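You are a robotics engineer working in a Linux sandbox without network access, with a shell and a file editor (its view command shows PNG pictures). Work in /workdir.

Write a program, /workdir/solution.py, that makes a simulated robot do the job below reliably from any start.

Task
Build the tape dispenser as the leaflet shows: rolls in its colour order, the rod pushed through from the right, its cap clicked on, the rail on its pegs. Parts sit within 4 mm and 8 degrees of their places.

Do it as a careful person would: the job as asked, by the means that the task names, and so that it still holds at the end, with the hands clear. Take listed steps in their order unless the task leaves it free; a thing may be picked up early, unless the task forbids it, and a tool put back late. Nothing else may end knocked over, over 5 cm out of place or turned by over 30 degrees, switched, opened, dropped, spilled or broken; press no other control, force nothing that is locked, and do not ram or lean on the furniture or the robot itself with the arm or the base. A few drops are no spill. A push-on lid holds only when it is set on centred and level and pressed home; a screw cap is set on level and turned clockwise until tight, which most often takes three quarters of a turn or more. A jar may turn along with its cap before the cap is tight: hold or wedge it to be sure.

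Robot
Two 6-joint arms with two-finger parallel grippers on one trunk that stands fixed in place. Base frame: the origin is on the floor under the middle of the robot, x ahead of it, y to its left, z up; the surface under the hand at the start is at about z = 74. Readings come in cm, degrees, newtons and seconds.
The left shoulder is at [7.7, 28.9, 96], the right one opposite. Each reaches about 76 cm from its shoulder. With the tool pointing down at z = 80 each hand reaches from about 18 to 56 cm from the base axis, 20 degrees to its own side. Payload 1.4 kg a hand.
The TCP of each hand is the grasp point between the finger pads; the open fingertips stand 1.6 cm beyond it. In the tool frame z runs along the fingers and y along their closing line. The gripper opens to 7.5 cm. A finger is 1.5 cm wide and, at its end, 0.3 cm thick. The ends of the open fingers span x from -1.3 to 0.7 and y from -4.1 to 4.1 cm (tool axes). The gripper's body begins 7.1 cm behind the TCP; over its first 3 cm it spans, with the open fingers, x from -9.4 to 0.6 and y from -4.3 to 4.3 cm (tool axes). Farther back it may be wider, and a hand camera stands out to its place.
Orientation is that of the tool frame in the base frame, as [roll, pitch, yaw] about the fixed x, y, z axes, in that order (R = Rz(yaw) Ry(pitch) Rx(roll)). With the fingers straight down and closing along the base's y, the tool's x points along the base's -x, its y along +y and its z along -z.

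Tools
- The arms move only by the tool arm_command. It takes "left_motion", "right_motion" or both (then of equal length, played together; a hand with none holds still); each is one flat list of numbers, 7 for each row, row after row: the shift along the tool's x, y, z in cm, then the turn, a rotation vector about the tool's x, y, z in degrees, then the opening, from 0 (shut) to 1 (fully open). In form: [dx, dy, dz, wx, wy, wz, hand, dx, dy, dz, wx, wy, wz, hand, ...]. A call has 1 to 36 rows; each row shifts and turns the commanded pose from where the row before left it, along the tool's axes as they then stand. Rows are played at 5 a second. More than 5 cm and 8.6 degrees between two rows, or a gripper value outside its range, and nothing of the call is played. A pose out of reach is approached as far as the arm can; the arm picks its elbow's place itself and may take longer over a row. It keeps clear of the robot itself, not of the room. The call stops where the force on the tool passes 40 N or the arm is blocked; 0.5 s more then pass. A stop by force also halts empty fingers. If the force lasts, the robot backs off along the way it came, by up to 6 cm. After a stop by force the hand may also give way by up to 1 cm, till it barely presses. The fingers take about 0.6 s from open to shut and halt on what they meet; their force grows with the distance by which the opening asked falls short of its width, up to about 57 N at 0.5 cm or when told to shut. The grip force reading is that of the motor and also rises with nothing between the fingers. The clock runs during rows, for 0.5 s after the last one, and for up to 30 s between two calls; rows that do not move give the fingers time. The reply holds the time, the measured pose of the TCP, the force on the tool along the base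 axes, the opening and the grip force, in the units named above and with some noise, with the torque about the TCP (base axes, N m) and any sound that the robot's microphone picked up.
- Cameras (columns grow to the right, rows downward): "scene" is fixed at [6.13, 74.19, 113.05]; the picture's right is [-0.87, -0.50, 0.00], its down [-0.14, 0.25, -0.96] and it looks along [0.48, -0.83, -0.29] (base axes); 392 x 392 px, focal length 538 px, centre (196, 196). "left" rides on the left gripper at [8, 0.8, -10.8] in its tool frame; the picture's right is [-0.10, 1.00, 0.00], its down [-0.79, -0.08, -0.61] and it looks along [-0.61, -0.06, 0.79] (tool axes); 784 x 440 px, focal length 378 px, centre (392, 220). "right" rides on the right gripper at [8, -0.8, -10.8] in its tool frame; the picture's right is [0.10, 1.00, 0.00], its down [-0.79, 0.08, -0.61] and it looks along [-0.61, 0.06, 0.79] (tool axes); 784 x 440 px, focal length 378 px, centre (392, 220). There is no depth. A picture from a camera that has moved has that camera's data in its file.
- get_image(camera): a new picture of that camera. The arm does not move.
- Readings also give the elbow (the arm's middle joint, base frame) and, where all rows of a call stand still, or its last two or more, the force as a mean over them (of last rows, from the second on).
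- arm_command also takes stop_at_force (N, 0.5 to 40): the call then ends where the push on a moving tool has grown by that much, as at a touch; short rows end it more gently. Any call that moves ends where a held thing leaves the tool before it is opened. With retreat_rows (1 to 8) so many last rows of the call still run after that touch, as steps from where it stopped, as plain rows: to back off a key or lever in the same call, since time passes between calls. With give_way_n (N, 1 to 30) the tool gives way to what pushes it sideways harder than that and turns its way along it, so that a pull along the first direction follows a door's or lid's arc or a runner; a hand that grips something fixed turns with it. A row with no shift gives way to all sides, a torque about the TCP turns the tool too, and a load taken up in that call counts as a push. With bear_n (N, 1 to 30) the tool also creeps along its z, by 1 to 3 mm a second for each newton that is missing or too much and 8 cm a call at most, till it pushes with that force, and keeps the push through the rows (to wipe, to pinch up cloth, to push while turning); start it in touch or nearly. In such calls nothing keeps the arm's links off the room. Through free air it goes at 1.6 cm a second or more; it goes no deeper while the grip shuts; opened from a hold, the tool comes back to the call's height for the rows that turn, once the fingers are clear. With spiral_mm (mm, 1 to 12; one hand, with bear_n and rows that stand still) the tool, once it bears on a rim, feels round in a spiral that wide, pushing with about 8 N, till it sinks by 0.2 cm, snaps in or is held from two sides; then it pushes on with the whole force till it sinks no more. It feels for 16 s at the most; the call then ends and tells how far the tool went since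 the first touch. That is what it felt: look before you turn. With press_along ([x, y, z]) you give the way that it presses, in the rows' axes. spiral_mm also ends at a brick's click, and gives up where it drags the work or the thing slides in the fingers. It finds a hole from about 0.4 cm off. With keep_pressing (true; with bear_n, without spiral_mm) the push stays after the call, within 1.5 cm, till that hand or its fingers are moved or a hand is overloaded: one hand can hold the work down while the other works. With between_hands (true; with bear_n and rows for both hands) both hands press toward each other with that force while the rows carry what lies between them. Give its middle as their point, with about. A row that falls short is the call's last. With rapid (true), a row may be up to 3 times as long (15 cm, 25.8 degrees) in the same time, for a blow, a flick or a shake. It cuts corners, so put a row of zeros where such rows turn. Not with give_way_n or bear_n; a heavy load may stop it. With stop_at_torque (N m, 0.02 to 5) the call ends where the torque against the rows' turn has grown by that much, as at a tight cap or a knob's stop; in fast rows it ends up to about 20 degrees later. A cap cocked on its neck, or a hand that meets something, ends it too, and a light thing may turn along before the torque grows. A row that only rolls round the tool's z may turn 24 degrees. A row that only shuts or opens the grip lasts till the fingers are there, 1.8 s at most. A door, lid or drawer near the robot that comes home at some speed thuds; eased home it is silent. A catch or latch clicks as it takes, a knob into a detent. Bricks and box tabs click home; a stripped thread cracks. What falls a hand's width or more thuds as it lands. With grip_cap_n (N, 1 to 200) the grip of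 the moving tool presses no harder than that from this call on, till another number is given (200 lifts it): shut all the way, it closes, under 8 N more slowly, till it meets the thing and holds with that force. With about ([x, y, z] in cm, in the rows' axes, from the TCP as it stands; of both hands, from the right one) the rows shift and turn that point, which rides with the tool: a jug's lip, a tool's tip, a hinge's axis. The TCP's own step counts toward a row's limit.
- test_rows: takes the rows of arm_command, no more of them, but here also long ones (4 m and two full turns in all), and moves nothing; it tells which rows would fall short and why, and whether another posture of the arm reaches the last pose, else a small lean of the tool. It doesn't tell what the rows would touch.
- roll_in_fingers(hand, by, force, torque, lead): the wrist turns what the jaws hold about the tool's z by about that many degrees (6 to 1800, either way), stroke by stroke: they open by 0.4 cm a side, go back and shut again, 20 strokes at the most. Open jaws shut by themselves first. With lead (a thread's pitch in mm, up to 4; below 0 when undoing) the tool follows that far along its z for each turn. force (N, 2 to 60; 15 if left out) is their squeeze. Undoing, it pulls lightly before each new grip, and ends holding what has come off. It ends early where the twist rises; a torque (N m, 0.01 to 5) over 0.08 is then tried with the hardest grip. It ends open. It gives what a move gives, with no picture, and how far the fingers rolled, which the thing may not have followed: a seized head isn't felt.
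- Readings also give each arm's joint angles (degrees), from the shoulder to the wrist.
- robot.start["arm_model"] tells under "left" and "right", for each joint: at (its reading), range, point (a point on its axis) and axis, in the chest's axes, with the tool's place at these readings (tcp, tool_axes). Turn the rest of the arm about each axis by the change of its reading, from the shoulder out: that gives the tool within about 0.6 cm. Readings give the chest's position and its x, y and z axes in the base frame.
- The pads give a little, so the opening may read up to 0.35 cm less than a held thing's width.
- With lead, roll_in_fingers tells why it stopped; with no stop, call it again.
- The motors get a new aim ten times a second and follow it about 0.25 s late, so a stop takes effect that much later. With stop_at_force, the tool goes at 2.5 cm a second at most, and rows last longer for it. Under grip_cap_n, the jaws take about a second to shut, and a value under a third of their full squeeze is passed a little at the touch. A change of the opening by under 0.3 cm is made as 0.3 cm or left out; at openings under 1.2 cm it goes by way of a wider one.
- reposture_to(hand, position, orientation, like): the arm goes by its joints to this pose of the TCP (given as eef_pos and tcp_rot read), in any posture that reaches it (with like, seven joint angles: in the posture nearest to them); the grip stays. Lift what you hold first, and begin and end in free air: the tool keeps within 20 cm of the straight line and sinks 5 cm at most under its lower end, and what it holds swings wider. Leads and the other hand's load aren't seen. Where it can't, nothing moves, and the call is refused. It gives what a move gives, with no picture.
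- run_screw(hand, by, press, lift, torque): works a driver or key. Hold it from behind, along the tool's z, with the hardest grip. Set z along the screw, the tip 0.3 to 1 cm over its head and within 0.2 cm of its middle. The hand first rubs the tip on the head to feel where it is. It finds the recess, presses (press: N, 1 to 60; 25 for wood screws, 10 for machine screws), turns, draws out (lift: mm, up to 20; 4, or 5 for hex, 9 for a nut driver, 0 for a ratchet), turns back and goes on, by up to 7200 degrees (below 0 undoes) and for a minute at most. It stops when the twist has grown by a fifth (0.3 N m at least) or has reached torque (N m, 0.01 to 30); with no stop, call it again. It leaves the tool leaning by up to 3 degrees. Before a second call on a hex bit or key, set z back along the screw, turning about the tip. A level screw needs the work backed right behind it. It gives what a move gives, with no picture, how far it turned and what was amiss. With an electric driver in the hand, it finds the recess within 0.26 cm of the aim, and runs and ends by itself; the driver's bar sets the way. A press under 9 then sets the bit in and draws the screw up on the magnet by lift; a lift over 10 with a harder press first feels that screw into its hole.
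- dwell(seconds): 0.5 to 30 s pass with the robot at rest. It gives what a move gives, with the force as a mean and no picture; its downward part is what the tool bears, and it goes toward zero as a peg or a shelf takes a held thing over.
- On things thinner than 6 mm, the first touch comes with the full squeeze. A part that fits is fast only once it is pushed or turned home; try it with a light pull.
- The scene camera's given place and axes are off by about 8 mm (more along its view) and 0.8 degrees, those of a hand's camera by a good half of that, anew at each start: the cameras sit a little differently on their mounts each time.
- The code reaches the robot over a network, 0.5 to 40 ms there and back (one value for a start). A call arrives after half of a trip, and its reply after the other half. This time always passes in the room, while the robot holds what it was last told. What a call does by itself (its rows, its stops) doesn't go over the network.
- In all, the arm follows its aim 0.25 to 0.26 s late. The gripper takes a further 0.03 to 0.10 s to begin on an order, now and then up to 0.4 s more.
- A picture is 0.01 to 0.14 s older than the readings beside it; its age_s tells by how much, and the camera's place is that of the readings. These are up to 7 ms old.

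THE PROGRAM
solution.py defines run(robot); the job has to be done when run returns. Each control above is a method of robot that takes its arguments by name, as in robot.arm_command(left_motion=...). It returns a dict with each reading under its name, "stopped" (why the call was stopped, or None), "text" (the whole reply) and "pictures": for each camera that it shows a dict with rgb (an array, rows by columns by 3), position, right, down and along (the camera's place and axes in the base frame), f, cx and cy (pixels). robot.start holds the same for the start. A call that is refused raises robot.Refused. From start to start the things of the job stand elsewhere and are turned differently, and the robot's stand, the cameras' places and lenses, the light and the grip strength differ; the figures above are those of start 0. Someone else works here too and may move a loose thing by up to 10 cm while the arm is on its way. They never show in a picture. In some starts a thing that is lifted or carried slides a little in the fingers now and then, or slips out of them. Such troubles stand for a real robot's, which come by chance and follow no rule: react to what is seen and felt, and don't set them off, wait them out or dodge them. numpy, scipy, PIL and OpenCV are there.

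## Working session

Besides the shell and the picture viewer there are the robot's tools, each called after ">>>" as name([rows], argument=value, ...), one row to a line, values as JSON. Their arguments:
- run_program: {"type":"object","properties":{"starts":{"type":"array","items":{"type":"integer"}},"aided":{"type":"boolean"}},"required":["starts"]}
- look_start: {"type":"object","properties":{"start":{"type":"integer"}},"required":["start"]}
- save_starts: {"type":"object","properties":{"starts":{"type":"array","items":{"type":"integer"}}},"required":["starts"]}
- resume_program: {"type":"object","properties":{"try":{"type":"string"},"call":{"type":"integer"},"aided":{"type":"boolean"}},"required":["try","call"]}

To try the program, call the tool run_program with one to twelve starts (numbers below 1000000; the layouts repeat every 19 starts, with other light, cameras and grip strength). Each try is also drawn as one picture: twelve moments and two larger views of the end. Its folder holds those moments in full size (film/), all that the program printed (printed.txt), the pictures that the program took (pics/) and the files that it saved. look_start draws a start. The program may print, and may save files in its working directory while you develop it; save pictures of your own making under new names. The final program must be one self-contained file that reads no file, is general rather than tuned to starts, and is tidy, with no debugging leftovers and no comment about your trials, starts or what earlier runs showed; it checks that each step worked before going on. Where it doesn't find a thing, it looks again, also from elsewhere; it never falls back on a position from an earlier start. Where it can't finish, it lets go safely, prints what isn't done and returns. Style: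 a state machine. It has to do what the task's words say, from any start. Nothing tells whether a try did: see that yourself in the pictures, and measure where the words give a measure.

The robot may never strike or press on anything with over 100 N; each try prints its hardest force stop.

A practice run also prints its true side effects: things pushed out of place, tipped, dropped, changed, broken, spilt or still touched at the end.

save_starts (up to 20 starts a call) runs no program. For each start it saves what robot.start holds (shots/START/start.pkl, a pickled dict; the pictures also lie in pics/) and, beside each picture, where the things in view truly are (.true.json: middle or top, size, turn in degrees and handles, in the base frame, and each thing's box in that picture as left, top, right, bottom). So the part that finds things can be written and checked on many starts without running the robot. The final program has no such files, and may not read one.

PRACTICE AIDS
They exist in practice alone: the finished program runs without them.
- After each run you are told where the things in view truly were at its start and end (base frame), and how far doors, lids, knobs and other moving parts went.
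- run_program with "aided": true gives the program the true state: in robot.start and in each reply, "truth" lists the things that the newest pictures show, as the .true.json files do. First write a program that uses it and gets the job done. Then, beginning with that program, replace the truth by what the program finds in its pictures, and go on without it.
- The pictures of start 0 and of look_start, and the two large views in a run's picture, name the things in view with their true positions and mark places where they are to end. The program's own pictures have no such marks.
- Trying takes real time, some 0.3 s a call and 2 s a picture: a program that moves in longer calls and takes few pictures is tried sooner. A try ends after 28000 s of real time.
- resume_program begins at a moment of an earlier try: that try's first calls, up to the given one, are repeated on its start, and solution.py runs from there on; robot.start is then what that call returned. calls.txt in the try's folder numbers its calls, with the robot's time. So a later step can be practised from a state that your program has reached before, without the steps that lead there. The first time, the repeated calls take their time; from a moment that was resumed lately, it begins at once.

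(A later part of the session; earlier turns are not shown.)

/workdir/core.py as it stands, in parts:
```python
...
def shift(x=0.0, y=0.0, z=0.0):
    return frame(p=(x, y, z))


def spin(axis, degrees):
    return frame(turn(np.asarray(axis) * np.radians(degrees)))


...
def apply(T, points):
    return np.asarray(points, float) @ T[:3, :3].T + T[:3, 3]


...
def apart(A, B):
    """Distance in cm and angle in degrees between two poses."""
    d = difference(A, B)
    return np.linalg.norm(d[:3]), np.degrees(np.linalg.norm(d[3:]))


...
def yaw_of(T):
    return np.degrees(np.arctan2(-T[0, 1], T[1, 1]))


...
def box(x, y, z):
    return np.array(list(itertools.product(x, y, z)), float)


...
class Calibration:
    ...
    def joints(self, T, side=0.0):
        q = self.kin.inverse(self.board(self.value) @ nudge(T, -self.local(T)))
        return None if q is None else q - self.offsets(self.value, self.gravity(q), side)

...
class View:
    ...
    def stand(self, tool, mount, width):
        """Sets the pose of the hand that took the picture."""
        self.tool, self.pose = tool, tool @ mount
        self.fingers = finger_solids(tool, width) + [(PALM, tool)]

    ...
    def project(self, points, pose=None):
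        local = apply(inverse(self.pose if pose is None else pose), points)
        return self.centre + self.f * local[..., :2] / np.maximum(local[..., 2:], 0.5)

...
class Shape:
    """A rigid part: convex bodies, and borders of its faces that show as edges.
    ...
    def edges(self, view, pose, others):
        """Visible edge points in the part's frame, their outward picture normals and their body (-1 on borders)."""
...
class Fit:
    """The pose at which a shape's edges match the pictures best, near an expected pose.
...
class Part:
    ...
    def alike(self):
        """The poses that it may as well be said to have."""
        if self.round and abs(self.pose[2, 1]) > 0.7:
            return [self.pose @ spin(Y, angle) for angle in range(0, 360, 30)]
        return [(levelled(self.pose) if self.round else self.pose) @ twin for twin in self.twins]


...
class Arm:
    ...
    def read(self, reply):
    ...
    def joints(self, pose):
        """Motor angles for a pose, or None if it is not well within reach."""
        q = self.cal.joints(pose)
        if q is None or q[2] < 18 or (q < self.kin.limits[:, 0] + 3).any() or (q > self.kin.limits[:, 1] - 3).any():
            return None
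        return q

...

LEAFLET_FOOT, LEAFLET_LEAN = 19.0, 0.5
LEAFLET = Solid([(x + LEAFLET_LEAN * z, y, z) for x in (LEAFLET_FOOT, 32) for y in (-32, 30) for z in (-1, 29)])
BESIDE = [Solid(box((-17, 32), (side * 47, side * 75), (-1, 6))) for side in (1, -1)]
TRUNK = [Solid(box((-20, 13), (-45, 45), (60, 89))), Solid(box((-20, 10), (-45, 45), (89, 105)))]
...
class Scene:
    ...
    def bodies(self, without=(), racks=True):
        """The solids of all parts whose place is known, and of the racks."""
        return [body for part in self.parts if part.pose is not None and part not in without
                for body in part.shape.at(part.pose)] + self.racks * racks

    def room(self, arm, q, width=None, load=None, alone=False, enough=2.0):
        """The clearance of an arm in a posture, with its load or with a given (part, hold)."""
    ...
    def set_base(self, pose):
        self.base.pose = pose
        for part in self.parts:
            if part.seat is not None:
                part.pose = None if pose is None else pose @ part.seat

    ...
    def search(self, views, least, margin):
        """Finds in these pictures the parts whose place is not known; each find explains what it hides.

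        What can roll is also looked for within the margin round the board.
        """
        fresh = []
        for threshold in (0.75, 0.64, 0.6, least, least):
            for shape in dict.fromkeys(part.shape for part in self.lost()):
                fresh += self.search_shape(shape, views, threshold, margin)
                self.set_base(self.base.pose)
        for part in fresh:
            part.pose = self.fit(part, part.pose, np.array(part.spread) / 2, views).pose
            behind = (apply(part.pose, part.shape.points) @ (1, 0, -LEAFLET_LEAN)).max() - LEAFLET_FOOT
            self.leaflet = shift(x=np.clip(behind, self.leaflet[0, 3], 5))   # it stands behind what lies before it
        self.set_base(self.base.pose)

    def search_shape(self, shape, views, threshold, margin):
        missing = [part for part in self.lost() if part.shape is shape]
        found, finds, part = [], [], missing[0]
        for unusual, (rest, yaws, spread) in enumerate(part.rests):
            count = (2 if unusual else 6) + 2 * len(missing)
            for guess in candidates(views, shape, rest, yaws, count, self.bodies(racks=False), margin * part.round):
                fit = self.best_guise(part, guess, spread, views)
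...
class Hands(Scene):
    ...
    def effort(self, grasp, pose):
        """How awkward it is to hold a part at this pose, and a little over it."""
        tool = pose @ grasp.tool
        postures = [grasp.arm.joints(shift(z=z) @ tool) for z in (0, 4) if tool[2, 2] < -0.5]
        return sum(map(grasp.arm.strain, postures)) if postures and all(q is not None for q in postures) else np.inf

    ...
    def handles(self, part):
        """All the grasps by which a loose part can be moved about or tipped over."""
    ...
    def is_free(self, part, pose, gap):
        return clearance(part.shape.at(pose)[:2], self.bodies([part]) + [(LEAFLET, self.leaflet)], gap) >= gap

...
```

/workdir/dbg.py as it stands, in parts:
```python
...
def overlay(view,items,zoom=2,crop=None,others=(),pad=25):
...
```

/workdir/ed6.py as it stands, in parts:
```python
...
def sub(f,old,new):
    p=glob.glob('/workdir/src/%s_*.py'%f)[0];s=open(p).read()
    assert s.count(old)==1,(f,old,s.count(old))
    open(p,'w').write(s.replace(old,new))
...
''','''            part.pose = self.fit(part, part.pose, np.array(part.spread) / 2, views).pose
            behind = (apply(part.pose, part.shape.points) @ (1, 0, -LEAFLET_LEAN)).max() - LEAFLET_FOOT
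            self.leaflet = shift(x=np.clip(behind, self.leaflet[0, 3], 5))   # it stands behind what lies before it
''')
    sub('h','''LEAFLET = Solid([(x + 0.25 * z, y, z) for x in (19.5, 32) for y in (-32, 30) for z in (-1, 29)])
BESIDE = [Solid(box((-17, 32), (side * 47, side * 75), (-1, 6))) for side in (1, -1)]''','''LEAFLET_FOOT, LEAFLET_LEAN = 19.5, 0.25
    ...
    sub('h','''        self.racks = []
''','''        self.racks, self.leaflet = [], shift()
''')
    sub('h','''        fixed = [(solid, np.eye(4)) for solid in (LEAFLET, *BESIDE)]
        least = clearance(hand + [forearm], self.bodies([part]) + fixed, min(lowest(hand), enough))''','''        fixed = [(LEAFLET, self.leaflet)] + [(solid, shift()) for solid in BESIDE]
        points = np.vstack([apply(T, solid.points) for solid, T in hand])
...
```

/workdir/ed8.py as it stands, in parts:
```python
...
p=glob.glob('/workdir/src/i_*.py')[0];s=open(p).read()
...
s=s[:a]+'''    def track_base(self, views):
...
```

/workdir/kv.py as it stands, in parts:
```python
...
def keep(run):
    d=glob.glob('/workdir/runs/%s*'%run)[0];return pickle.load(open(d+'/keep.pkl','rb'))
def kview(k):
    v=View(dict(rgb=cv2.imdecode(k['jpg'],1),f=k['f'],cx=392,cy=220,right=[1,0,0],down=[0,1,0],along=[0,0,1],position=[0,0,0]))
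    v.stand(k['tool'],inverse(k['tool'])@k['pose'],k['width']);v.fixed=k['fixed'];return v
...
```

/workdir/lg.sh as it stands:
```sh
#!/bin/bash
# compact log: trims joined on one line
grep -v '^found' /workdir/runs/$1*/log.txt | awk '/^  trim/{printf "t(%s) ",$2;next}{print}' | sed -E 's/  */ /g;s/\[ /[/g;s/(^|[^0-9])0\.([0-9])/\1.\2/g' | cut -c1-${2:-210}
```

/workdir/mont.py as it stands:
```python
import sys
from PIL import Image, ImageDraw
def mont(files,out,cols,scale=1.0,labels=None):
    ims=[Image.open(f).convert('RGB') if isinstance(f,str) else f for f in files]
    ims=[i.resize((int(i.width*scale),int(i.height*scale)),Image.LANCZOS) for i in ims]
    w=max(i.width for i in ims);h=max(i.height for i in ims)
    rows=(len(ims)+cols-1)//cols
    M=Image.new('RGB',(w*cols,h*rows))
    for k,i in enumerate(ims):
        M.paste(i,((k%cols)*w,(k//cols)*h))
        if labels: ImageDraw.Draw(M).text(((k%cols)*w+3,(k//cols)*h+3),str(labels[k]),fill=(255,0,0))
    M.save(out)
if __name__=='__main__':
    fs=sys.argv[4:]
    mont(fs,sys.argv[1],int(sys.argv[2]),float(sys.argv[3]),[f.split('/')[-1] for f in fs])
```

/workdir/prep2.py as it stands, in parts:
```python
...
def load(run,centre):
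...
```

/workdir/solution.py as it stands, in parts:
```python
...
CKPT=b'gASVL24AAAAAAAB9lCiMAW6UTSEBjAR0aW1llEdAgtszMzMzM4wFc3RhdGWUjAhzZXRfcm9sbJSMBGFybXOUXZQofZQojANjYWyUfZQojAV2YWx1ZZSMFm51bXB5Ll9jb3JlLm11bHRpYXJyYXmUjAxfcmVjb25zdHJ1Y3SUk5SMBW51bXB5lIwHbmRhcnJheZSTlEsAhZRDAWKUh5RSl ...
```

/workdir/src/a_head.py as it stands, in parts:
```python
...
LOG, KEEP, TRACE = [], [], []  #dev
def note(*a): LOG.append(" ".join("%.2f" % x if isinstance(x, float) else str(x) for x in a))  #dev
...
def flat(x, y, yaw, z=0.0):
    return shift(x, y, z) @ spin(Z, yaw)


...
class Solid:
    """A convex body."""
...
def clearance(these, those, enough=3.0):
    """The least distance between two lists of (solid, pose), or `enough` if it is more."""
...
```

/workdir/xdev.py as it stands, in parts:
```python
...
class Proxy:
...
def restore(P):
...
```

>>> resume_program(try="082_start115", call=289)

```text
start 115: the program ran to its end; ended at 979 s after 132 calls; force stops 0; side effects: none; picture: runs/083_start115/film.png
truly, at the start (base frame, cm): dispenser base middle [38.3, -3.0, 76.8], turned 150.0 degrees; divider middle [40.3, 35.0, 78.5], turned -91.0 degrees; divider middle [40.3, 31.0, 78.5], turned -91.0 degrees; divider middle [40.2, 27.0, 78.5], turned -91.0 degrees; divider middle [40.2, 23.0, 78.5], turned -91.0 degrees; divider middle [40.1, 19.0, 78.5], turned -91.0 degrees; divider middle [40.1, 15.0, 78.5], turned -91.0 degrees; washi tape middle [25.9, -30.5, 77.2], turned 178.0 degrees; washi tape middle [25.8, -41.7, 77.2], turned 178.0 degrees; washi tape middle [26.1, -19.3, 77.2], turned 178.0 degrees; washi tape middle [25.9, -36.1, 77.2], turned 178.0 degrees; washi tape middle [26.0, -24.9, 77.2], turned 178.0 degrees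; dispenser rod middle [43.9, -30.3, 76.2], turned -95.0 degrees; front rail middle [23.3, -1.8, 76.3], turned -91.0 degrees; end cap middle [27.1, 19.2, 76.2], turned -91.0 degrees; blue project board middle [31.8, -3.4, 75.1], turned -91.0 degrees
truly, at the end (base frame, cm): dispenser base middle [33.2, 1.4, 76.8], turned -95.0 degrees; divider middle [35.2, 9.8, 80.0], turned 85.0 degrees; divider middle [34.8, 6.5, 80.0], turned -95.0 degrees; divider middle [34.5, 2.8, 80.0], turned -95.0 degrees; divider middle [34.2, -0.6, 80.0], turned -95.0 degrees; divider middle [33.8, -4.0, 80.0], turned -95.0 degrees; divider middle [33.6, -7.4, 80.0], turned -95.0 degrees; washi tape middle [55.4, 18.4, 75.2], turned -34.0 degrees; washi tape middle [34.7, 5.0, 79.8], turned -5.0 degrees; washi tape middle [34.4, 1.1, 79.8], turned 175.0 degrees; washi tape middle [34.0, -2.3, 79.8], turned -5.0 degrees; washi tape middle [33.7, -5.7, 79.8], turned -5.0 degrees; dispenser rod middle [43.9, -30.3, 76.2], turned -104.0 degrees; front rail middle [23.3, -1.8, 76.3], turned -91.0 degrees; end cap middle [27.1, 19.2, 76.2], turned -91.0 degrees; blue project board middle [31.8, -3.4, 75.1], turned -91.0 degrees
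set_roll: there is no way to carry the pink roll
set_roll: there is no way to carry the pink roll
set_roll: there is no way to carry the pink roll
set_roll: there is no way to carry the pink roll
set_roll: there is no way to carry the pink roll
set_roll: there is no way to carry the pink roll
set_roll: there is no way to carry the pink roll
Not done: the pink roll is not built in; the rod is not built in; the cap is not built in; the rail is not built in; the rod is not home; the cap is not clicked on.
```

```bash
cd /workdir; ./lg.sh 083_start115 170 | head -40; cat xdev.py; cat build.py
```

```text
== set_roll call 289 t 603.40
TROUBLE set_roll there is no way to carry the pink roll
== recover call 289 t 603.40
== survey call 289 t 603.40
look 0 left True [-.11 -.03 -.12] 617.30
look 1 left True [-.1 -.06 .03] 621.90
look 2 left True [-0. -.08 .1 ] 626.40
look 3 left True [.09 .06 .05] 631.00
look 4 left True [.04 -.01 -0. ] 636.30
look 5 right True [-.09 -0. .01] 642.70
look 6 right True [-.03 .01 .08] 647.20
look 7 right True [.03 .04 .02] 652.00
look 8 right True [-.02 0. -.06] 656.70
look 9 right True [.07 -.03 -.02] 662.00
relocate base [.01 -0. 0. 0. 0. .03] .90 1459
slid 584.50 -247.00 -149.50 184.00 96.00 -98.50 -176.00
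relocate pink roll [-0. 0. -.02 -.57 -.08 .04] .70 800
relocate rod [.01 0. 0. 0. -0. -.07] .92 791
slid 330.50 -163.00 -94.50 7.00 12.50 -92.00 -235.00
relocate cap [-0. 0. -0. 0. 0. -.07] .97 445
relocate rail [-0. -0. 0. 0. 0. -.01] .92 675
slid 281.50 -42.00 35.00 107.00 127.50 56.00 -50.00
== set_roll call 311 t 664.80
TROUBLE set_roll there is no way to carry the pink roll
== recover call 311 t 664.80
== survey call 311 t 664.80
look 10 left True [-.12 -.03 -.12] 679.90
look 11 left True [-.13 -.05 .04] 684.40
look 12 left True [-.04 -.09 .08] 689.10
look 13 left True [.05 .05 .02] 693.70
look 14 left True [.04 .01 .01] 699.00
look 15 right True [-.08 0. -.01] 705.30
look 16 right True [-.04 .01 .03] 709.90
look 17 right True [.04 .02 .02] 714.60
look 18 right True [-.03 0. -.05] 719.40
look 19 right True [.05 -.01 -.02] 725.00
relocate base [0. -0. 0. 0. 0. -.02] .90 1456
slid 579.00 -249.00 -163.50 164.00 85.50 -84.00 -189.50
relocate pink roll [-0. .01 -.02 -.4 .06 .02] .69 799
relocate rod [-0. 0. 0. .01 -0. .01] .93 795
import pickle,traceback,glob,copy
class Proxy:
    def __init__(s,robot): s.r=robot;s.n=0;s.start=robot.start;s.Refused=robot.Refused;s.time=robot.start['time']
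    def __getattr__(s,k):
        f=getattr(s.r,k)
        def g(**kw):
            s.n+=1;out=f(**kw);s.time=out.get('time',s.time);return out
        return g
CK=[]
def tru(J,tag):
    a=getattr(J,'right',J);R=a.robot
    if 'truth' not in a.reply: return
    t=R.get_image(camera='left')['truth']+R.get_image(camera='right')['truth']
    get=lambda n:sorted({tuple(x['centre']):x for x in t if x['name']==n}.values(),key=lambda x:x['centre'][1])
    if not get('dispenser base'): return
    b=get('dispenser base')[0];B=inverse(flat(*b['centre'][:2],wrap(b['yaw']+90,180),74.88))
    rel=lambda x,ref:'(%.1f %.1f %.1f/%s)'%(*(apply(B,x['centre'])-ref),x.get('tilt'))
    out=[rel(d,(AXIS_X,SLOTS[np.abs(SLOTS-apply(B,d['centre'])[1]).argmin()],AXIS_Z)) for d in get('divider')]
    for n,S in(('dispenser rod',ROD_SEAT),('end cap',CAP_SEAT),('front rail',RAIL_SEAT)):
        out+=[n.split()[-1]+rel(x,S[:3,3]) for x in get(n) if np.abs(apply(B,x['centre'])-S[:3,3])[[0,2]].max()<4]
    out+=['rolls']+['%.1f'%min(apply(B,d['centre'])[1]-CRADLES,key=abs) for d in get('washi tape')]
    note('TRUE',tag,b['centre'][:2],b['yaw'],*out)
def checkpoint(J,state):
    P=J.left.robot
    arms=[dict(cal={k:getattr(a.cal,k) for k in('value','cov','anchor','rest')},lag=dict(a.lag.__dict__),f={k:getattr(a,k) for k in('q','slack','mount','aim','opening','hold','width','origin')},load=a.load and J.parts.index(a.load),grasp=a.grasp and a.grasp._replace(arm=None)._asdict()) for a in J.arms]
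    job={k:v for k,v in J.__dict__.items() if isinstance(v,(int,float,bool,str,tuple,type(None),collections.Counter)) and k!='arms' and not isinstance(v,Grasp)}
    CK.append(copy.deepcopy(dict(n=P.n,time=P.time,state=state,arms=arms,job=job,parts=[(p.pose,p.spread,p.seat,p.place) for p in J.parts],racks=[(s.points,T) for s,T in J.racks],start={k:v for k,v in J.start.items() if k not in('pictures','truth')})))
    note('==',state,'call',P.n,'t',P.time)
def restore(P):
    now=P.start
    import base64
    c=pickle.loads(base64.b64decode(CKPT))
    assert abs(c['time']-now['time'])<3,(c['time'],now['time'])
    P.start=c['start'];P.n=c['n'];J=Job(P);J.__dict__.update(c['job']);J.lookouts=[]
    for a,d in zip(J.arms,c['arms']):
        a.cal.__dict__.update(d['cal']);a.lag.__dict__.update(d['lag']);a.__dict__.update(d['f']);a.read(now)
        a.load=None if d['load'] is None else J.parts[d['load']];a.grasp=d['grasp'] and Grasp(**d['grasp'])._replace(arm=a)
        for g in(J.head_grasp,J.cap_grasp):
            if a.grasp and np.allclose(a.grasp.tool,g.tool): a.grasp=g
    for p,d in zip(J.parts,c['parts']): p.pose,p.spread,p.seat,p.place=(*d,None)[:4]
    for p in J.dividers:
        if p.seat is not None: p.place=shift(AXIS_X,SLOTS[np.abs(SLOTS-p.seat[1,3]).argmin()],AXIS_Z)
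    J.racks=[(Solid(p),T) for p,T in c['racks']]
    return J,c['state']
def run(robot):
    P=Proxy(robot)
    try:
        J,state=restore(P) if robot.start['time']>0.5 else (Job(P),'get_bearings')
        if 'experiment' in globals(): experiment(J,state)
        else: J.run(state if hasattr(J,state) else J.next_state())
        checkpoint(J,'end')
    except Exception: print(traceback.format_exc()[-500:])
    open('log.txt','w').write('\n'.join(LOG))
    for n,o in(('keep',KEEP),('trace',TRACE),('ck',CK)): pickle.dump(o,open(n+'.pkl','wb'))
"""build.py [extra.py ...] [RUN:CALL]   development build;   build.py final   the tidy one"""
import glob,sys,pickle,base64,re
parts=sorted(glob.glob('/workdir/src/[a-y]_*.py'))
def source(): return ''.join(open(p).read() for p in parts)
if __name__=='__main__':
    s=source()
    open('/workdir/core.py','w').write(s)
    if 'final' in sys.argv:
        s=''.join(l for l in s.splitlines(True) if not l.rstrip().endswith('#dev'))
        open('/workdir/solution.py','w').write(re.sub(r'\n{4,}','\n\n\n',s).rstrip()+'\n');sys.exit()
    extra=''.join('\n\n'+open(f).read() for f in sys.argv[1:] if f.endswith('.py'))
    for a in sys.argv[1:]:
        if ':' in a:
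            run,n=a.split(':');C=pickle.load(open(glob.glob('/workdir/runs/%s*'%run)[0]+'/ck.pkl','rb'))
            c=[c for c in C if c['n']==int(n)][-1];print(c['state'],c['time'])
            extra+='\nCKPT=%r\n'%base64.b64encode(pickle.dumps(c))
    open('/workdir/solution.py','w').write(s.rstrip()+'\n'+extra)
```

```bash
cd /workdir && sed -i 's/isinstance(v,(int,float,bool,str,tuple,type(None),collections.Counter))/isinstance(v,(int,float,bool,str,tuple,type(None),collections.Counter,np.ndarray))/' xdev.py && python3 build.py xdev.py 082_start115:248
```

```text
survey 509.5
```

>>> resume_program(try="082_start115", call=248)

```text
start 115: the program ran to its end; ended at 997 s after 173 calls; force stops 0; side effects: none; picture: runs/084_start115/film.png
truly, at the start (base frame, cm): dispenser base middle [38.3, -3.0, 76.8], turned 150.0 degrees; divider middle [40.3, 35.0, 78.5], turned -91.0 degrees; divider middle [40.3, 31.0, 78.5], turned -91.0 degrees; divider middle [40.2, 27.0, 78.5], turned -91.0 degrees; divider middle [40.2, 23.0, 78.5], turned -91.0 degrees; divider middle [40.1, 19.0, 78.5], turned -91.0 degrees; divider middle [40.1, 15.0, 78.5], turned -91.0 degrees; washi tape middle [25.9, -30.5, 77.2], turned 178.0 degrees; washi tape middle [25.8, -41.7, 77.2], turned 178.0 degrees; washi tape middle [26.1, -19.3, 77.2], turned 178.0 degrees; washi tape middle [25.9, -36.1, 77.2], turned 178.0 degrees; washi tape middle [26.0, -24.9, 77.2], turned 178.0 degrees; dispenser rod middle [43.9, -30.3, 76.2], turned -95.0 degrees; front rail middle [23.3, -1.8, 76.3], turned -91.0 degrees; end cap middle [27.1, 19.2, 76.2], turned -91.0 degrees; blue project board middle [31.8, -3.4, 75.1], turned -91.0 degrees
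truly, at the end (base frame, cm): dispenser base middle [33.2, 1.4, 76.8], turned -95.0 degrees; divider middle [35.2, 9.8, 80.0], turned 85.0 degrees; divider middle [34.8, 6.5, 80.0], turned -95.0 degrees; divider middle [34.5, 2.8, 80.0], turned -95.0 degrees; divider middle [34.2, -0.6, 80.0], turned -95.0 degrees; divider middle [33.8, -4.0, 80.0], turned -95.0 degrees; divider middle [33.6, -7.4, 80.0], turned -95.0 degrees; washi tape middle [55.4, 18.4, 75.2], turned -34.0 degrees; washi tape middle [34.7, 5.0, 79.8], turned -5.0 degrees; washi tape middle [34.4, 1.1, 79.8], turned 175.0 degrees; washi tape middle [34.0, -2.3, 79.8], turned -5.0 degrees; washi tape middle [33.7, -5.7, 79.8], turned -5.0 degrees; dispenser rod middle [43.9, -30.3, 76.2], turned -104.0 degrees; front rail middle [23.3, -1.8, 76.3], turned -91.0 degrees; end cap middle [27.1, 19.2, 76.2], turned -91.0 degrees; blue project board middle [31.8, -3.4, 75.1], turned -91.0 degrees
set_roll: there is no way to carry the pink roll
set_roll: there is no way to carry the pink roll
set_roll: there is no way to carry the pink roll
set_roll: there is no way to carry the pink roll
set_roll: there is no way to carry the pink roll
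set_roll: there is no way to carry the pink roll
set_roll: there is no way to carry the pink roll
Not done: the pink roll is not built in; the rod is not built in; the cap is not built in; the rail is not built in; the rod is not home; the cap is not clicked on.
```

```bash
cd /workdir; grep -a "found\|convey\|TROUBLE" runs/084*/log.txt | head -5; cat > t82.py <<'E'
from dbg import *
import glob,base64,copy,sys,time
exec(open('xdev.py').read())
class R:
    class Refused(Exception): pass
def job(run,n,k=-1):
    global CKPT
    C=pickle.load(open(glob.glob('/workdir/runs/%s*'%run)[0]+'/ck.pkl','rb'))
    c=[c for c in C if c['n']==n][k];CKPT=base64.b64encode(pickle.dumps(c))
    now=dict(c['start']);now['time']=c['time']
    R.start=now;J,state=restore(Proxy(R))
    for a,d in zip(J.arms,c['arms']): a.__dict__.update(d['f'])
    return J,c
if __name__=='__main__':
    for run,n in (('082_start115',289),('084_start115',289)):
        J,c=job(run,n,0);p=J.rolls[0]
        print(run,c['state'],p.pose.round(2),p.spread,J.leaflet[0,3])
        behind=(apply(p.pose,p.shape.points)@(1,0,-LEAFLET_LEAN)).max()-LEAFLET_FOOT;print('behind',behind)
        J.leaflet=shift(x=np.clip(behind,0,5))
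        for g in J.handles(p):
            for pose in p.alike():
                e=J.effort(g,pose)
                if e<np.inf:
                    q=g.arm.joints(pose@g.tool);r=J.room(g.arm,q,g.opening,alone=True,enough=.5)
                    if r>-0.4: print(g.arm.hand,g.width,round(g.cost,2),round(yaw_of(pose@g.tool)),round(e,2),round(r,2))
E
python3 t82.py
```

```text
found pink roll [23.35 22.17  0.49] -59.20 0.57 0.50
TROUBLE set_roll there is no way to carry the pink roll
TROUBLE set_roll there is no way to carry the pink roll
TROUBLE set_roll there is no way to carry the pink roll
TROUBLE set_roll there is no way to carry the pink roll
082_start115 set_roll [[ 1.    0.06 -0.   23.35]
 [-0.    0.01 -1.   22.15]
 [-0.06  1.    0.01  0.51]
 [ 0.    0.    0.    1.  ]] (0.4, 0.05, 0.4, 1, 0, 1) 0.0
behind 6.898741594989197
left 4.4 0.67 0 0.0 0.16
084_start115 set_roll [[ 1.    0.05  0.   23.35]
 [-0.    0.03 -1.   22.17]
 [-0.05  1.    0.03  0.49]
 [ 0.    0.    0.    1.  ]] (0.4, 0.05, 0.4, 1, 0, 1) 5.0
behind 6.917466024388581
left 4.4 0.67 0 0.0 -0.11
```

```bash
cd /workdir && cat > t83.py <<'E'
from kv import *
import re
ims=[];names=[]
for d in sorted(glob.glob('runs/082_*'))[:12]:
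    L=open(d+'/log.txt').read().split('\n');i=[j for j,l in enumerate(L) if l.startswith('leaflet')][0]
    idx=int(L[i-1].split()[1]);K=pickle.load(open(d+'/keep.pkl','rb'));k=K[idx];v=kview(k)
    pickle.dump(k,open('v/leaf_%s.pkl'%d[-3:],'wb'))
    im=v.raw.copy()
    for z in (0,10,20):
        for y in range(-40,41,10):
            q=v.project(np.array([[19+0.5*z,y,z]]))[0]
            cv2.circle(im,(int(q[0]),int(q[1])),4,(255,0,0) if y else (0,255,0),-1)
    ims.append(Image.fromarray(im));names.append(d[-3:])
mont(ims,'v/a.png',3,0.66,names)
E
python3 t83.py
```

```text
(no output)
```

View /workdir/v/a.png

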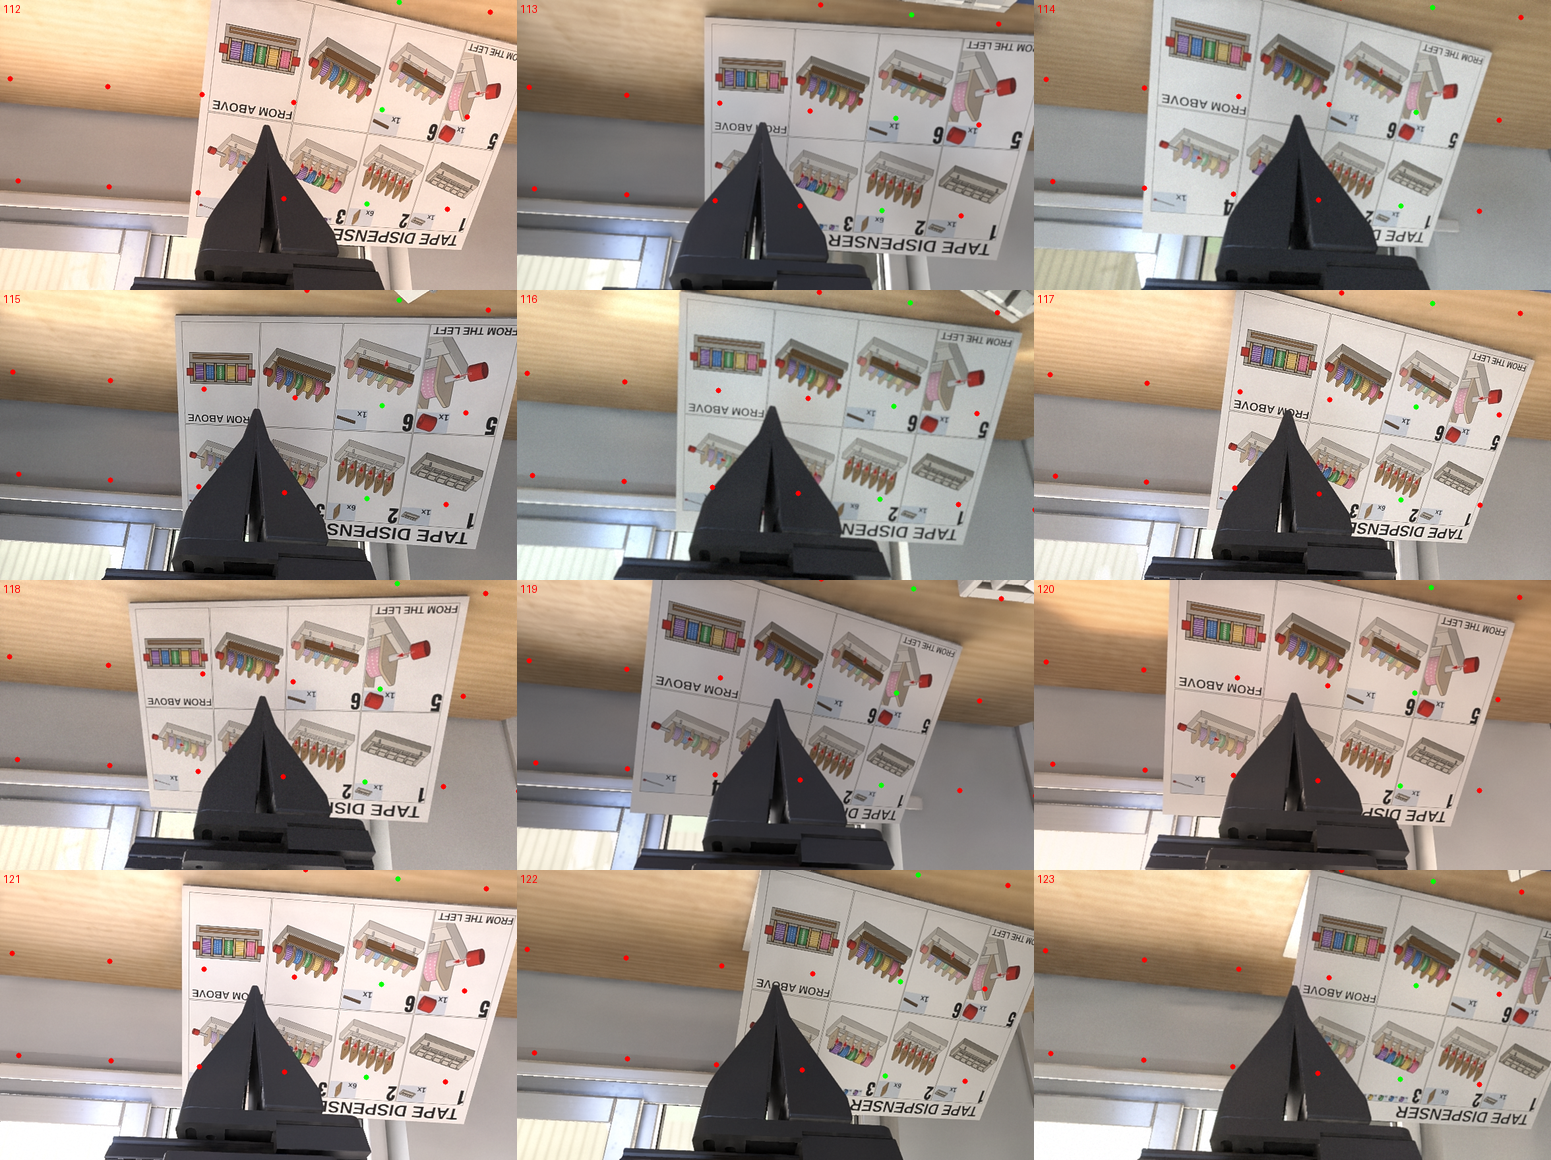

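```bash
cd /workdir && cat > t84.py <<'E'
from kv import *
import time
def sheet(W,H,lean):
    body=apply(spin(Y,lean),box((0,.3),(-W/2,W/2),(0,H)))
    return Shape('white',[body],outlined=[0],spacing=1.0)
def find(views,shape):
    fits=[Fit(shape,shift(x,y,-.8)@spin(Z,a),(1.2,2,0.1,0,0.5,3),views) for x in (21,24) for y in (-8,-3,2,7) for a in (-10,-3,4,11)]
    return max(fits,key=lambda f:f.evidence)
if __name__=='__main__':
    ims=[]
    for s in (112,115,118,122):
        K=keep('082_start%d'%s);k=pickle.load(open('v/leaf_%d.pkl'%s,'rb'))
        views=[kview(x) for x in K[:12] if x['fixed']]+[kview(k)]
        t=time.time();sh=sheet(42,29.7,25);f=find(views,sh);print(s,f.pose[:3,3],yaw_of(f.pose),f.support,f.count,time.time()-t)
        n=[len(sh.edges(v,f.pose,[])[0]) for v in views];print(n)
        for i in np.argsort(n)[::-1][:3]: ims.append(overlay(views[i],[(sh,f.pose)],2))
    mont(ims,'v/a.png',3,0.34,range(len(ims)))
E
python3 t84.py
```

```text
112 [22.06  1.53 -0.4 ] -8.5944235066998 0.7521929824561403 456 1.8320786952972412
[45, 24, 16, 39, 28, 23, 31, 21, 60, 13, 31, 37, 86]
115 [23.23 -4.36 -0.48] 7.287586054454475 0.8076923076923077 546 1.6485519409179688
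[47, 39, 21, 53, 43, 33, 37, 26, 43, 37, 33, 38, 91]
118 [ 24.88 -10.49  -0.56] 9.625534087554444 0.6967930029154519 343 1.3941707611083984
[23, 33, 2, 56, 0, 26, 19, 28, 31, 0, 26, 0, 99]
122 [24.04  4.38 -0.48] -9.481859907821763 0.7940074906367042 534 1.6688590049743652
[38, 50, 20, 39, 37, 27, 38, 24, 53, 46, 31, 44, 80]
```

View /workdir/v/a.png

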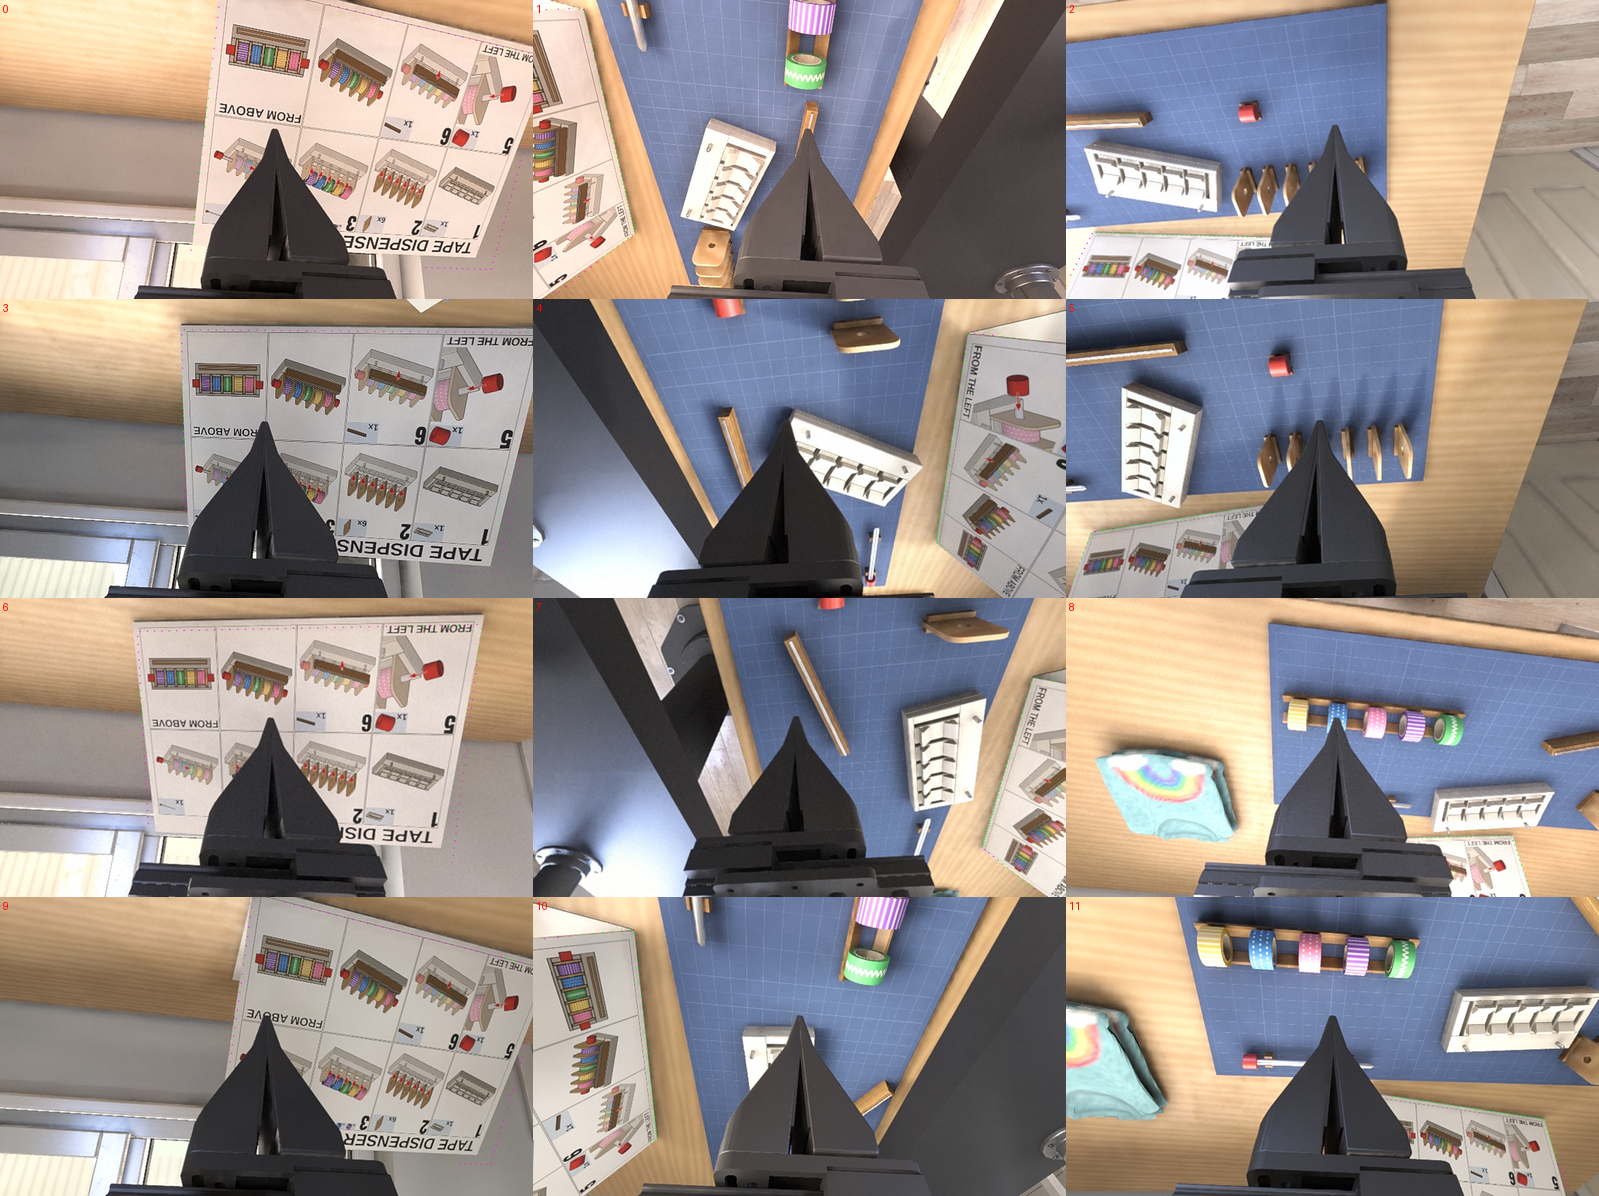

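```bash
cd /workdir && cat > t85.py <<'E'
from t84 import *
sh=sheet(42,29.7,25)
for d in sorted(glob.glob('runs/077_*')+glob.glob('runs/078_*')+glob.glob('runs/082_*')):
    if not glob.glob(d+'/keep.pkl'): continue
    K=pickle.load(open(d+'/keep.pkl','rb'));views=[kview(x) for x in K[2:12] if x['fixed']]
    fits=sorted([Fit(sh,shift(x,y,-.5)@spin(Z,a),(1.2,2,0.1,0,0.5,3),views) for x in (21,24) for y in (-8,-3,2,7) for a in (-10,-3,4,11)],key=lambda f:-f.evidence)
    f=fits[0];same=sum(apart(g.pose,f.pose)[0]<.3 for g in fits);rival=[g for g in fits if apart(g.pose,f.pose)[0]>.6][0]
    print(d[-3:],f.pose[:3,3],round(yaw_of(f.pose),1),round(f.support,2),f.count,same,round(rival.support,2),end=' | ' if d[-1] in '02468' else '\n')
E
python3 t85.py; echo; grep -a "^found" runs/0*/log.txt | awk '{s=$0; sub(/.*\[ */,"",s); split(s,a," "); if (a[1]+0>15.5) print}' | cut -c1-110 | head -20
```

```text
238 [24.33 -5.07 -0.42] 11.6 0.93 310 9 0.81 | 263 [23.52  7.11 -0.45] -8.8 0.9 365 6 0.69
274 [23.97  4.4  -0.41] -9.5 0.92 328 10 0.75 | 281 [24.21  0.46 -0.42] -5.4 0.94 320 9 0.8
285 [22.64 -8.04 -0.35] -9.6 0.97 176 6 0.77
309 [24.17 -6.62 -0.33] -13.8 0.97 178 8 0.75
314 [24.31 -4.96 -0.58] 11.1 0.82 294 10 0.63 | 333 [24.29 -5.04 -0.41] 11.5 0.93 283 10 0.7
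334 [21.79  9.19 -0.44] -4.1 0.87 381 6 0.71 | t90 [23.13  6.37 -0.4 ] 5.7 0.89 354 8 0.71 | 100 [24.25 -6.64 -0.4 ] -13.9 0.99 181 8 0.78 | 101 [21.95 -6.15 -0.49] -6.5 0.9 340 11 0.77
102 [23.36 -2.87 -0.38] 2.6 0.95 315 9 0.73 | 103 [24.02  4.37 -0.58] -9.5 0.92 334 9 0.72
104 [22.74  7.68 -0.41] -6.9 0.87 285 6 0.78 | 105 [24.29 -5.07 -0.35] 11.5 0.92 254 8 0.77
106 [21.8   9.21 -0.49] -4.1 0.88 330 5 0.73 | 107 [22.28 -0.88 -0.4 ] -3.3 0.94 358 15 0.75
108 [24.52 -8.53 -0.39] -4.4 0.92 357 8 0.73 | 109 [23.14  6.35 -0.41] 5.7 0.87 299 8 0.69
110 [24.17  0.44 -0.38] -5.4 0.93 333 11 0.8 | 111 [23.48  7.08 -0.37] -8.8 0.85 387 6 0.69
112 [22.03  1.58 -0.36] -8.6 0.87 299 6 0.71 | 113 [22.27 -2.04 -0.47] 3.7 0.94 385 11 0.74
114 [22.58 -8.01 -0.31] -9.6 0.99 167 6 0.81 | 115 [23.17 -4.36 -0.4 ] 7.4 0.93 365 10 0.7
116 [22.19 -4.01 -0.41] -0.7 0.93 375 10 0.74 | 117 [24.02 -0.38 -0.38] -9.5 0.92 374 7 0.79
118 [ 24.72 -10.38  -0.43] 9.6 0.9 188 5 0.59 | 119 [24.22 -6.62 -0.37] -13.9 0.98 175 8 0.77
120 [21.94 -6.16 -0.47] -6.5 0.89 343 11 0.74 | 121 [23.37 -2.87 -0.43] 2.6 0.93 312 8 0.73
122 [23.97  4.38 -0.4 ] -9.5 0.92 359 9 0.77 | 123 [22.79  7.73 -0.49] -7.0 0.91 299 8 0.68

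runs/062_start59/log.txt:found yellow roll [20.09 -8.43  1.42] -5.10 0.84 0.75
runs/082_start115/log.txt:found pink roll [23.35 22.15  0.51] -80.50 0.68 0.64
runs/084_start115/log.txt:found pink roll [23.35 22.17  0.49] -59.20 0.57 0.50
```

```bash
cd /workdir && python3 - <<'E'
from ed6 import sub
sub('h','''LEAFLET_FOOT, LEAFLET_LEAN = 19.0, 0.5
LEAFLET = Solid([(x + LEAFLET_LEAN * z, y, z) for x in (LEAFLET_FOOT, 32) for y in (-32, 30) for z in (-1, 29)])
''','''# The leaflet leans back on a stand: its sheet, the room that it takes, and all the room in which it may stand.
SHEET = Shape("white", [apply(spin(Y, 25), box((0, 0.3), (-21, 21), (0, 29.7)))], outlined=[0], spacing=1.0)
STAND = Solid([(x + 0.47 * z, y, z) for x in (-0.3, 13) for y in (-21.3, 21.3) for z in (-0.3, 28)])
BEHIND = Solid([(x + 0.5 * z, y, z) for x in (19, 32) for y in (-32, 30) for z in (-1, 29)])
''')
sub('h','''self.racks, self.leaflet = [], shift()''','''self.racks, self.leaflet = [], (BEHIND, shift())''')
sub('h','''fixed = [(LEAFLET, self.leaflet)] + [''','''fixed = [self.leaflet] + [''')
sub('h','''            behind = (apply(part.pose, part.shape.points) @ (1, 0, -LEAFLET_LEAN)).max() - LEAFLET_FOOT
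            self.leaflet = shift(x=np.clip(behind, self.leaflet[0, 3], 5))   # it stands behind what lies before it
        self.set_base(self.base.pose)
''','''        self.set_base(self.base.pose)
        if self.leaflet[0] is BEHIND and clearance(self.bodies(racks=False), [self.leaflet], 2) < 1.5:
            self.find_leaflet(views)

    def find_leaflet(self, views):
        """Measures where the leaflet stands, so that a hand can go close to it."""
        guesses = (flat(x, y, yaw, -0.5) for x, y, yaw in box((21, 24), (-8, -3, 2, 7), (-10, -3, 4, 11)))
        fits = (Fit(SHEET, guess, (1.2, 2, 0.1, 0, 0.5, 3), views) for guess in guesses)
        fit = max(fits, key=lambda fit: fit.evidence)
        note("sheet", fit.pose[:3, 3], yaw_of(fit.pose), fit.support, fit.count)  #dev
        if fit.sure:
            self.leaflet = STAND, fit.pose
''')
sub('i','''self.bodies([part]) + [(LEAFLET, self.leaflet)]''','''self.bodies([part]) + [self.leaflet]''')
s=open('xdev.py').read()
s=s.replace("if isinstance(v,(int,float,bool,str,tuple,type(None),collections.Counter,np.ndarray)) and k!='arms'","if isinstance(v,(int,float,bool,str,tuple,type(None),collections.Counter)) and k not in('arms','leaflet')")
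s=s.replace("CK.append(copy.deepcopy(dict(n=P.n,","CK.append(copy.deepcopy(dict(sheet=J.leaflet[1] if J.leaflet[0] is STAND else None,n=P.n,")
s=s.replace("J.__dict__.update(c['job']);J.lookouts=[]","c['job'].pop('leaflet',None);J.__dict__.update(c['job']);J.lookouts=[]\n    if c.get('sheet') is not None: J.leaflet=STAND,c['sheet']")
open('xdev.py','w').write(s)
E
grep -n "def flat" -A3 src/a_head.py; grep -n LEAFLET src/*; python3 build.py xdev.py 082_start115:248; cat > t86.py <<'E'
from t82 import *
from kv import keep,kview
J,c=job('084_start115',289,0);p=J.rolls[0]
K=keep('084_start115');t=time.time();J.find_leaflet([kview(k) for k in K[:18] if k['fixed']]);print(LOG[-1],time.time()-t)
for g in J.handles(p):
    for pose in p.alike():
        e=J.effort(g,pose)
        if e<np.inf:
            q=g.arm.joints(pose@g.tool);r=J.room(g.arm,q,g.opening,alone=True,enough=.5)
            if r>-0.4: print(g.arm.hand,g.width,round(g.cost,2),round(yaw_of(pose@g.tool)),round(e,2),round(r,2))
E
python3 t86.py
```

```text
63:def flat(x, y, yaw, z=0.0):
64-    return shift(x, y, z) @ spin(Z, yaw)
65-
66-
survey 509.5
sheet [23.15 -4.37 -0.38] 7.34 0.91 530 2.976484775543213
left 4.4 0.67 -90 0.0 0.35
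left 4.4 0.67 -60 0.0 -0.03
left 4.4 0.67 0 0.0 -0.11
left 4.4 0.83 90 0.02 0.5
left 4.4 1.5 60 2.07 0.5
left 4.4 1.5 90 0.08 0.37
```

>>> resume_program(try="082_start115", call=248)

```text
start 115: the program ran to its end; ended at 1198 s after 407 calls; force stops 0; side effects: none; picture: runs/085_start115/film.png
truly, at the start (base frame, cm): dispenser base middle [38.3, -3.0, 76.8], turned 150.0 degrees; divider middle [40.3, 35.0, 78.5], turned -91.0 degrees; divider middle [40.3, 31.0, 78.5], turned -91.0 degrees; divider middle [40.2, 27.0, 78.5], turned -91.0 degrees; divider middle [40.2, 23.0, 78.5], turned -91.0 degrees; divider middle [40.1, 19.0, 78.5], turned -91.0 degrees; divider middle [40.1, 15.0, 78.5], turned -91.0 degrees; washi tape middle [25.9, -30.5, 77.2], turned 178.0 degrees; washi tape middle [25.8, -41.7, 77.2], turned 178.0 degrees; washi tape middle [26.1, -19.3, 77.2], turned 178.0 degrees; washi tape middle [25.9, -36.1, 77.2], turned 178.0 degrees; washi tape middle [26.0, -24.9, 77.2], turned 178.0 degrees; dispenser rod middle [43.9, -30.3, 76.2], turned -95.0 degrees; front rail middle [23.3, -1.8, 76.3], turned -91.0 degrees; end cap middle [27.1, 19.2, 76.2], turned -91.0 degrees; blue project board middle [31.8, -3.4, 75.1], turned -91.0 degrees
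truly, at the end (base frame, cm): dispenser base middle [33.4, 2.3, 76.8], turned -94.0 degrees; divider middle [35.2, 10.7, 80.0], turned 86.0 degrees; divider middle [35.0, 7.3, 80.0], turned -94.0 degrees; divider middle [34.7, 3.9, 80.0], turned -94.0 degrees; divider middle [34.5, 0.5, 80.0], turned -94.0 degrees; divider middle [34.3, -2.9, 80.0], turned -94.0 degrees; divider middle [34.1, -6.2, 80.0], turned -94.0 degrees; washi tape middle [35.0, 9.0, 79.8], turned -4.0 degrees; washi tape middle [34.8, 5.8, 79.8], turned -4.0 degrees; washi tape middle [34.6, 2.4, 79.8], turned 176.0 degrees; washi tape middle [34.3, -1.0, 79.8], turned -4.0 degrees; washi tape middle [34.1, -4.4, 79.8], turned -4.0 degrees; dispenser rod middle [34.7, 1.8, 79.8], turned -4.0 degrees; front rail middle [29.8, 2.5, 79.0], turned -94.0 degrees; end cap middle [35.4, 12.0, 79.8], turned 171.0 degrees; blue project board middle [31.9, -3.2, 75.1], turned -91.0 degrees
set_roll: the pink roll is not where it was
The dispenser is built.
```

```bash
cd /workdir && ./lg.sh 085_start115 150 | grep -av "^slid\|^look.*True" | awk '/== set_roll/{f=1} /== take_rod/{f=0} f' | head -70; grep -a found runs/085*/log.txt
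```

```text
== set_roll call 289 t 604.90
convey pink roll left 9.17 .67 4.40 [-.61 29.06 1.38] -68.63 3.70
relocate pink roll [-.03 .05 -.01 .84 -.97 -.03] .47 146
TROUBLE set_roll the pink roll is not where it was
== recover call 291 t 638.00
== survey call 292 t 640.70
relocate base [.01 0. 0. 0. 0. .02] .89 1451
relocate pink roll [-.01 -.01 -0. .04 .16 -.01] .73 815
relocate rod [.01 -0. -0. .01 -0. -.01] .93 790
relocate cap [0. .01 -.01 0. 0. -.13] .98 426
relocate rail [-.01 0. 0. 0. 0. -.02] .92 676
== set_roll call 315 t 698.00
convey pink roll left 8.91 .67 4.40 [-4.56 18.06 2.2 ] -.00 5.29
look 29 left False [.02 .02 -0. ] 717.40
relocate pink roll [-.4 .29 -.14 1.62 -.64 -.07] .66 146
at grasp [-.09 -.01 -.03 .14 .07 .19]
gripped 4.32 13.30 [-.08 .03 -.11 .4 .06 .08]
lifted 4.32 [-.1 .09 -.44 .26 .45 .31] [-.1, -.9, -3.1]
down [-.07 -.2 .48 -1.38 .05 .24]
relocate pink roll [-.5 -.01 .01 0. 0. .57] .51 94
chose pink roll right .26 .22
relocate pink roll [-.65 .07 .04 0. 0. .63] .98 89
at grasp [-.07 .02 -.22 -.23 .09 .11]
gripped 2.47 16.60 [-.09 .05 -.22 -.24 .19 .2 ]
lifted 2.47 [.1 .08 .13 .15 -.12 -.11] [6.6, 14.0, .0]
hold [.07 .01 .02 .95 -.08 .01] 1.00 60
track [-.03 .01 -.01] .94 68 5.3/.67 1.3/.59 5.0/1.00 5.3/.99 .0/.97 .0/.99
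poise [-.1 .2 .78]
t(1.85) t(.81) look 33 right True [.12 -.14 .02] 779.30
hold [.01 .01 -.01 .14 -.01 0. ] 1.00 60
track [-0. .02 -.01] .94 66 5.4/.70 1.4/.61 4.8/.93 5.4/1.00 .1/.99 .1/1.00
poise [.03 -.24 -.04]
t(.19) look 34 right True [.01 -.03 .01] 781.90
hold [-.01 .01 .01 .13 -.08 .18] 1.00 60
track [-.01 -.02 -0. ] .97 65 5.3/.68 1.7/.67 4.1/.90 5.3/1.00 .0/.97 .0/1.00
poise [-.07 .13 -0. ]
guided [.06 .13 .07 .49 -.15 .09]
guided [-0. .1 .17 .2 -.04 -.04]
track [.01 -.01 -0. ] .98 48 5.1/.74 1.6/.85 1.5/.71 5.1/.80 .0/.99 5.2/.61
seated pink roll [-.05 .01 .02 .05 -0. -.01] 1.00 89
found pink roll [23.35 22.16  0.49] -67.50 0.62 0.60
```

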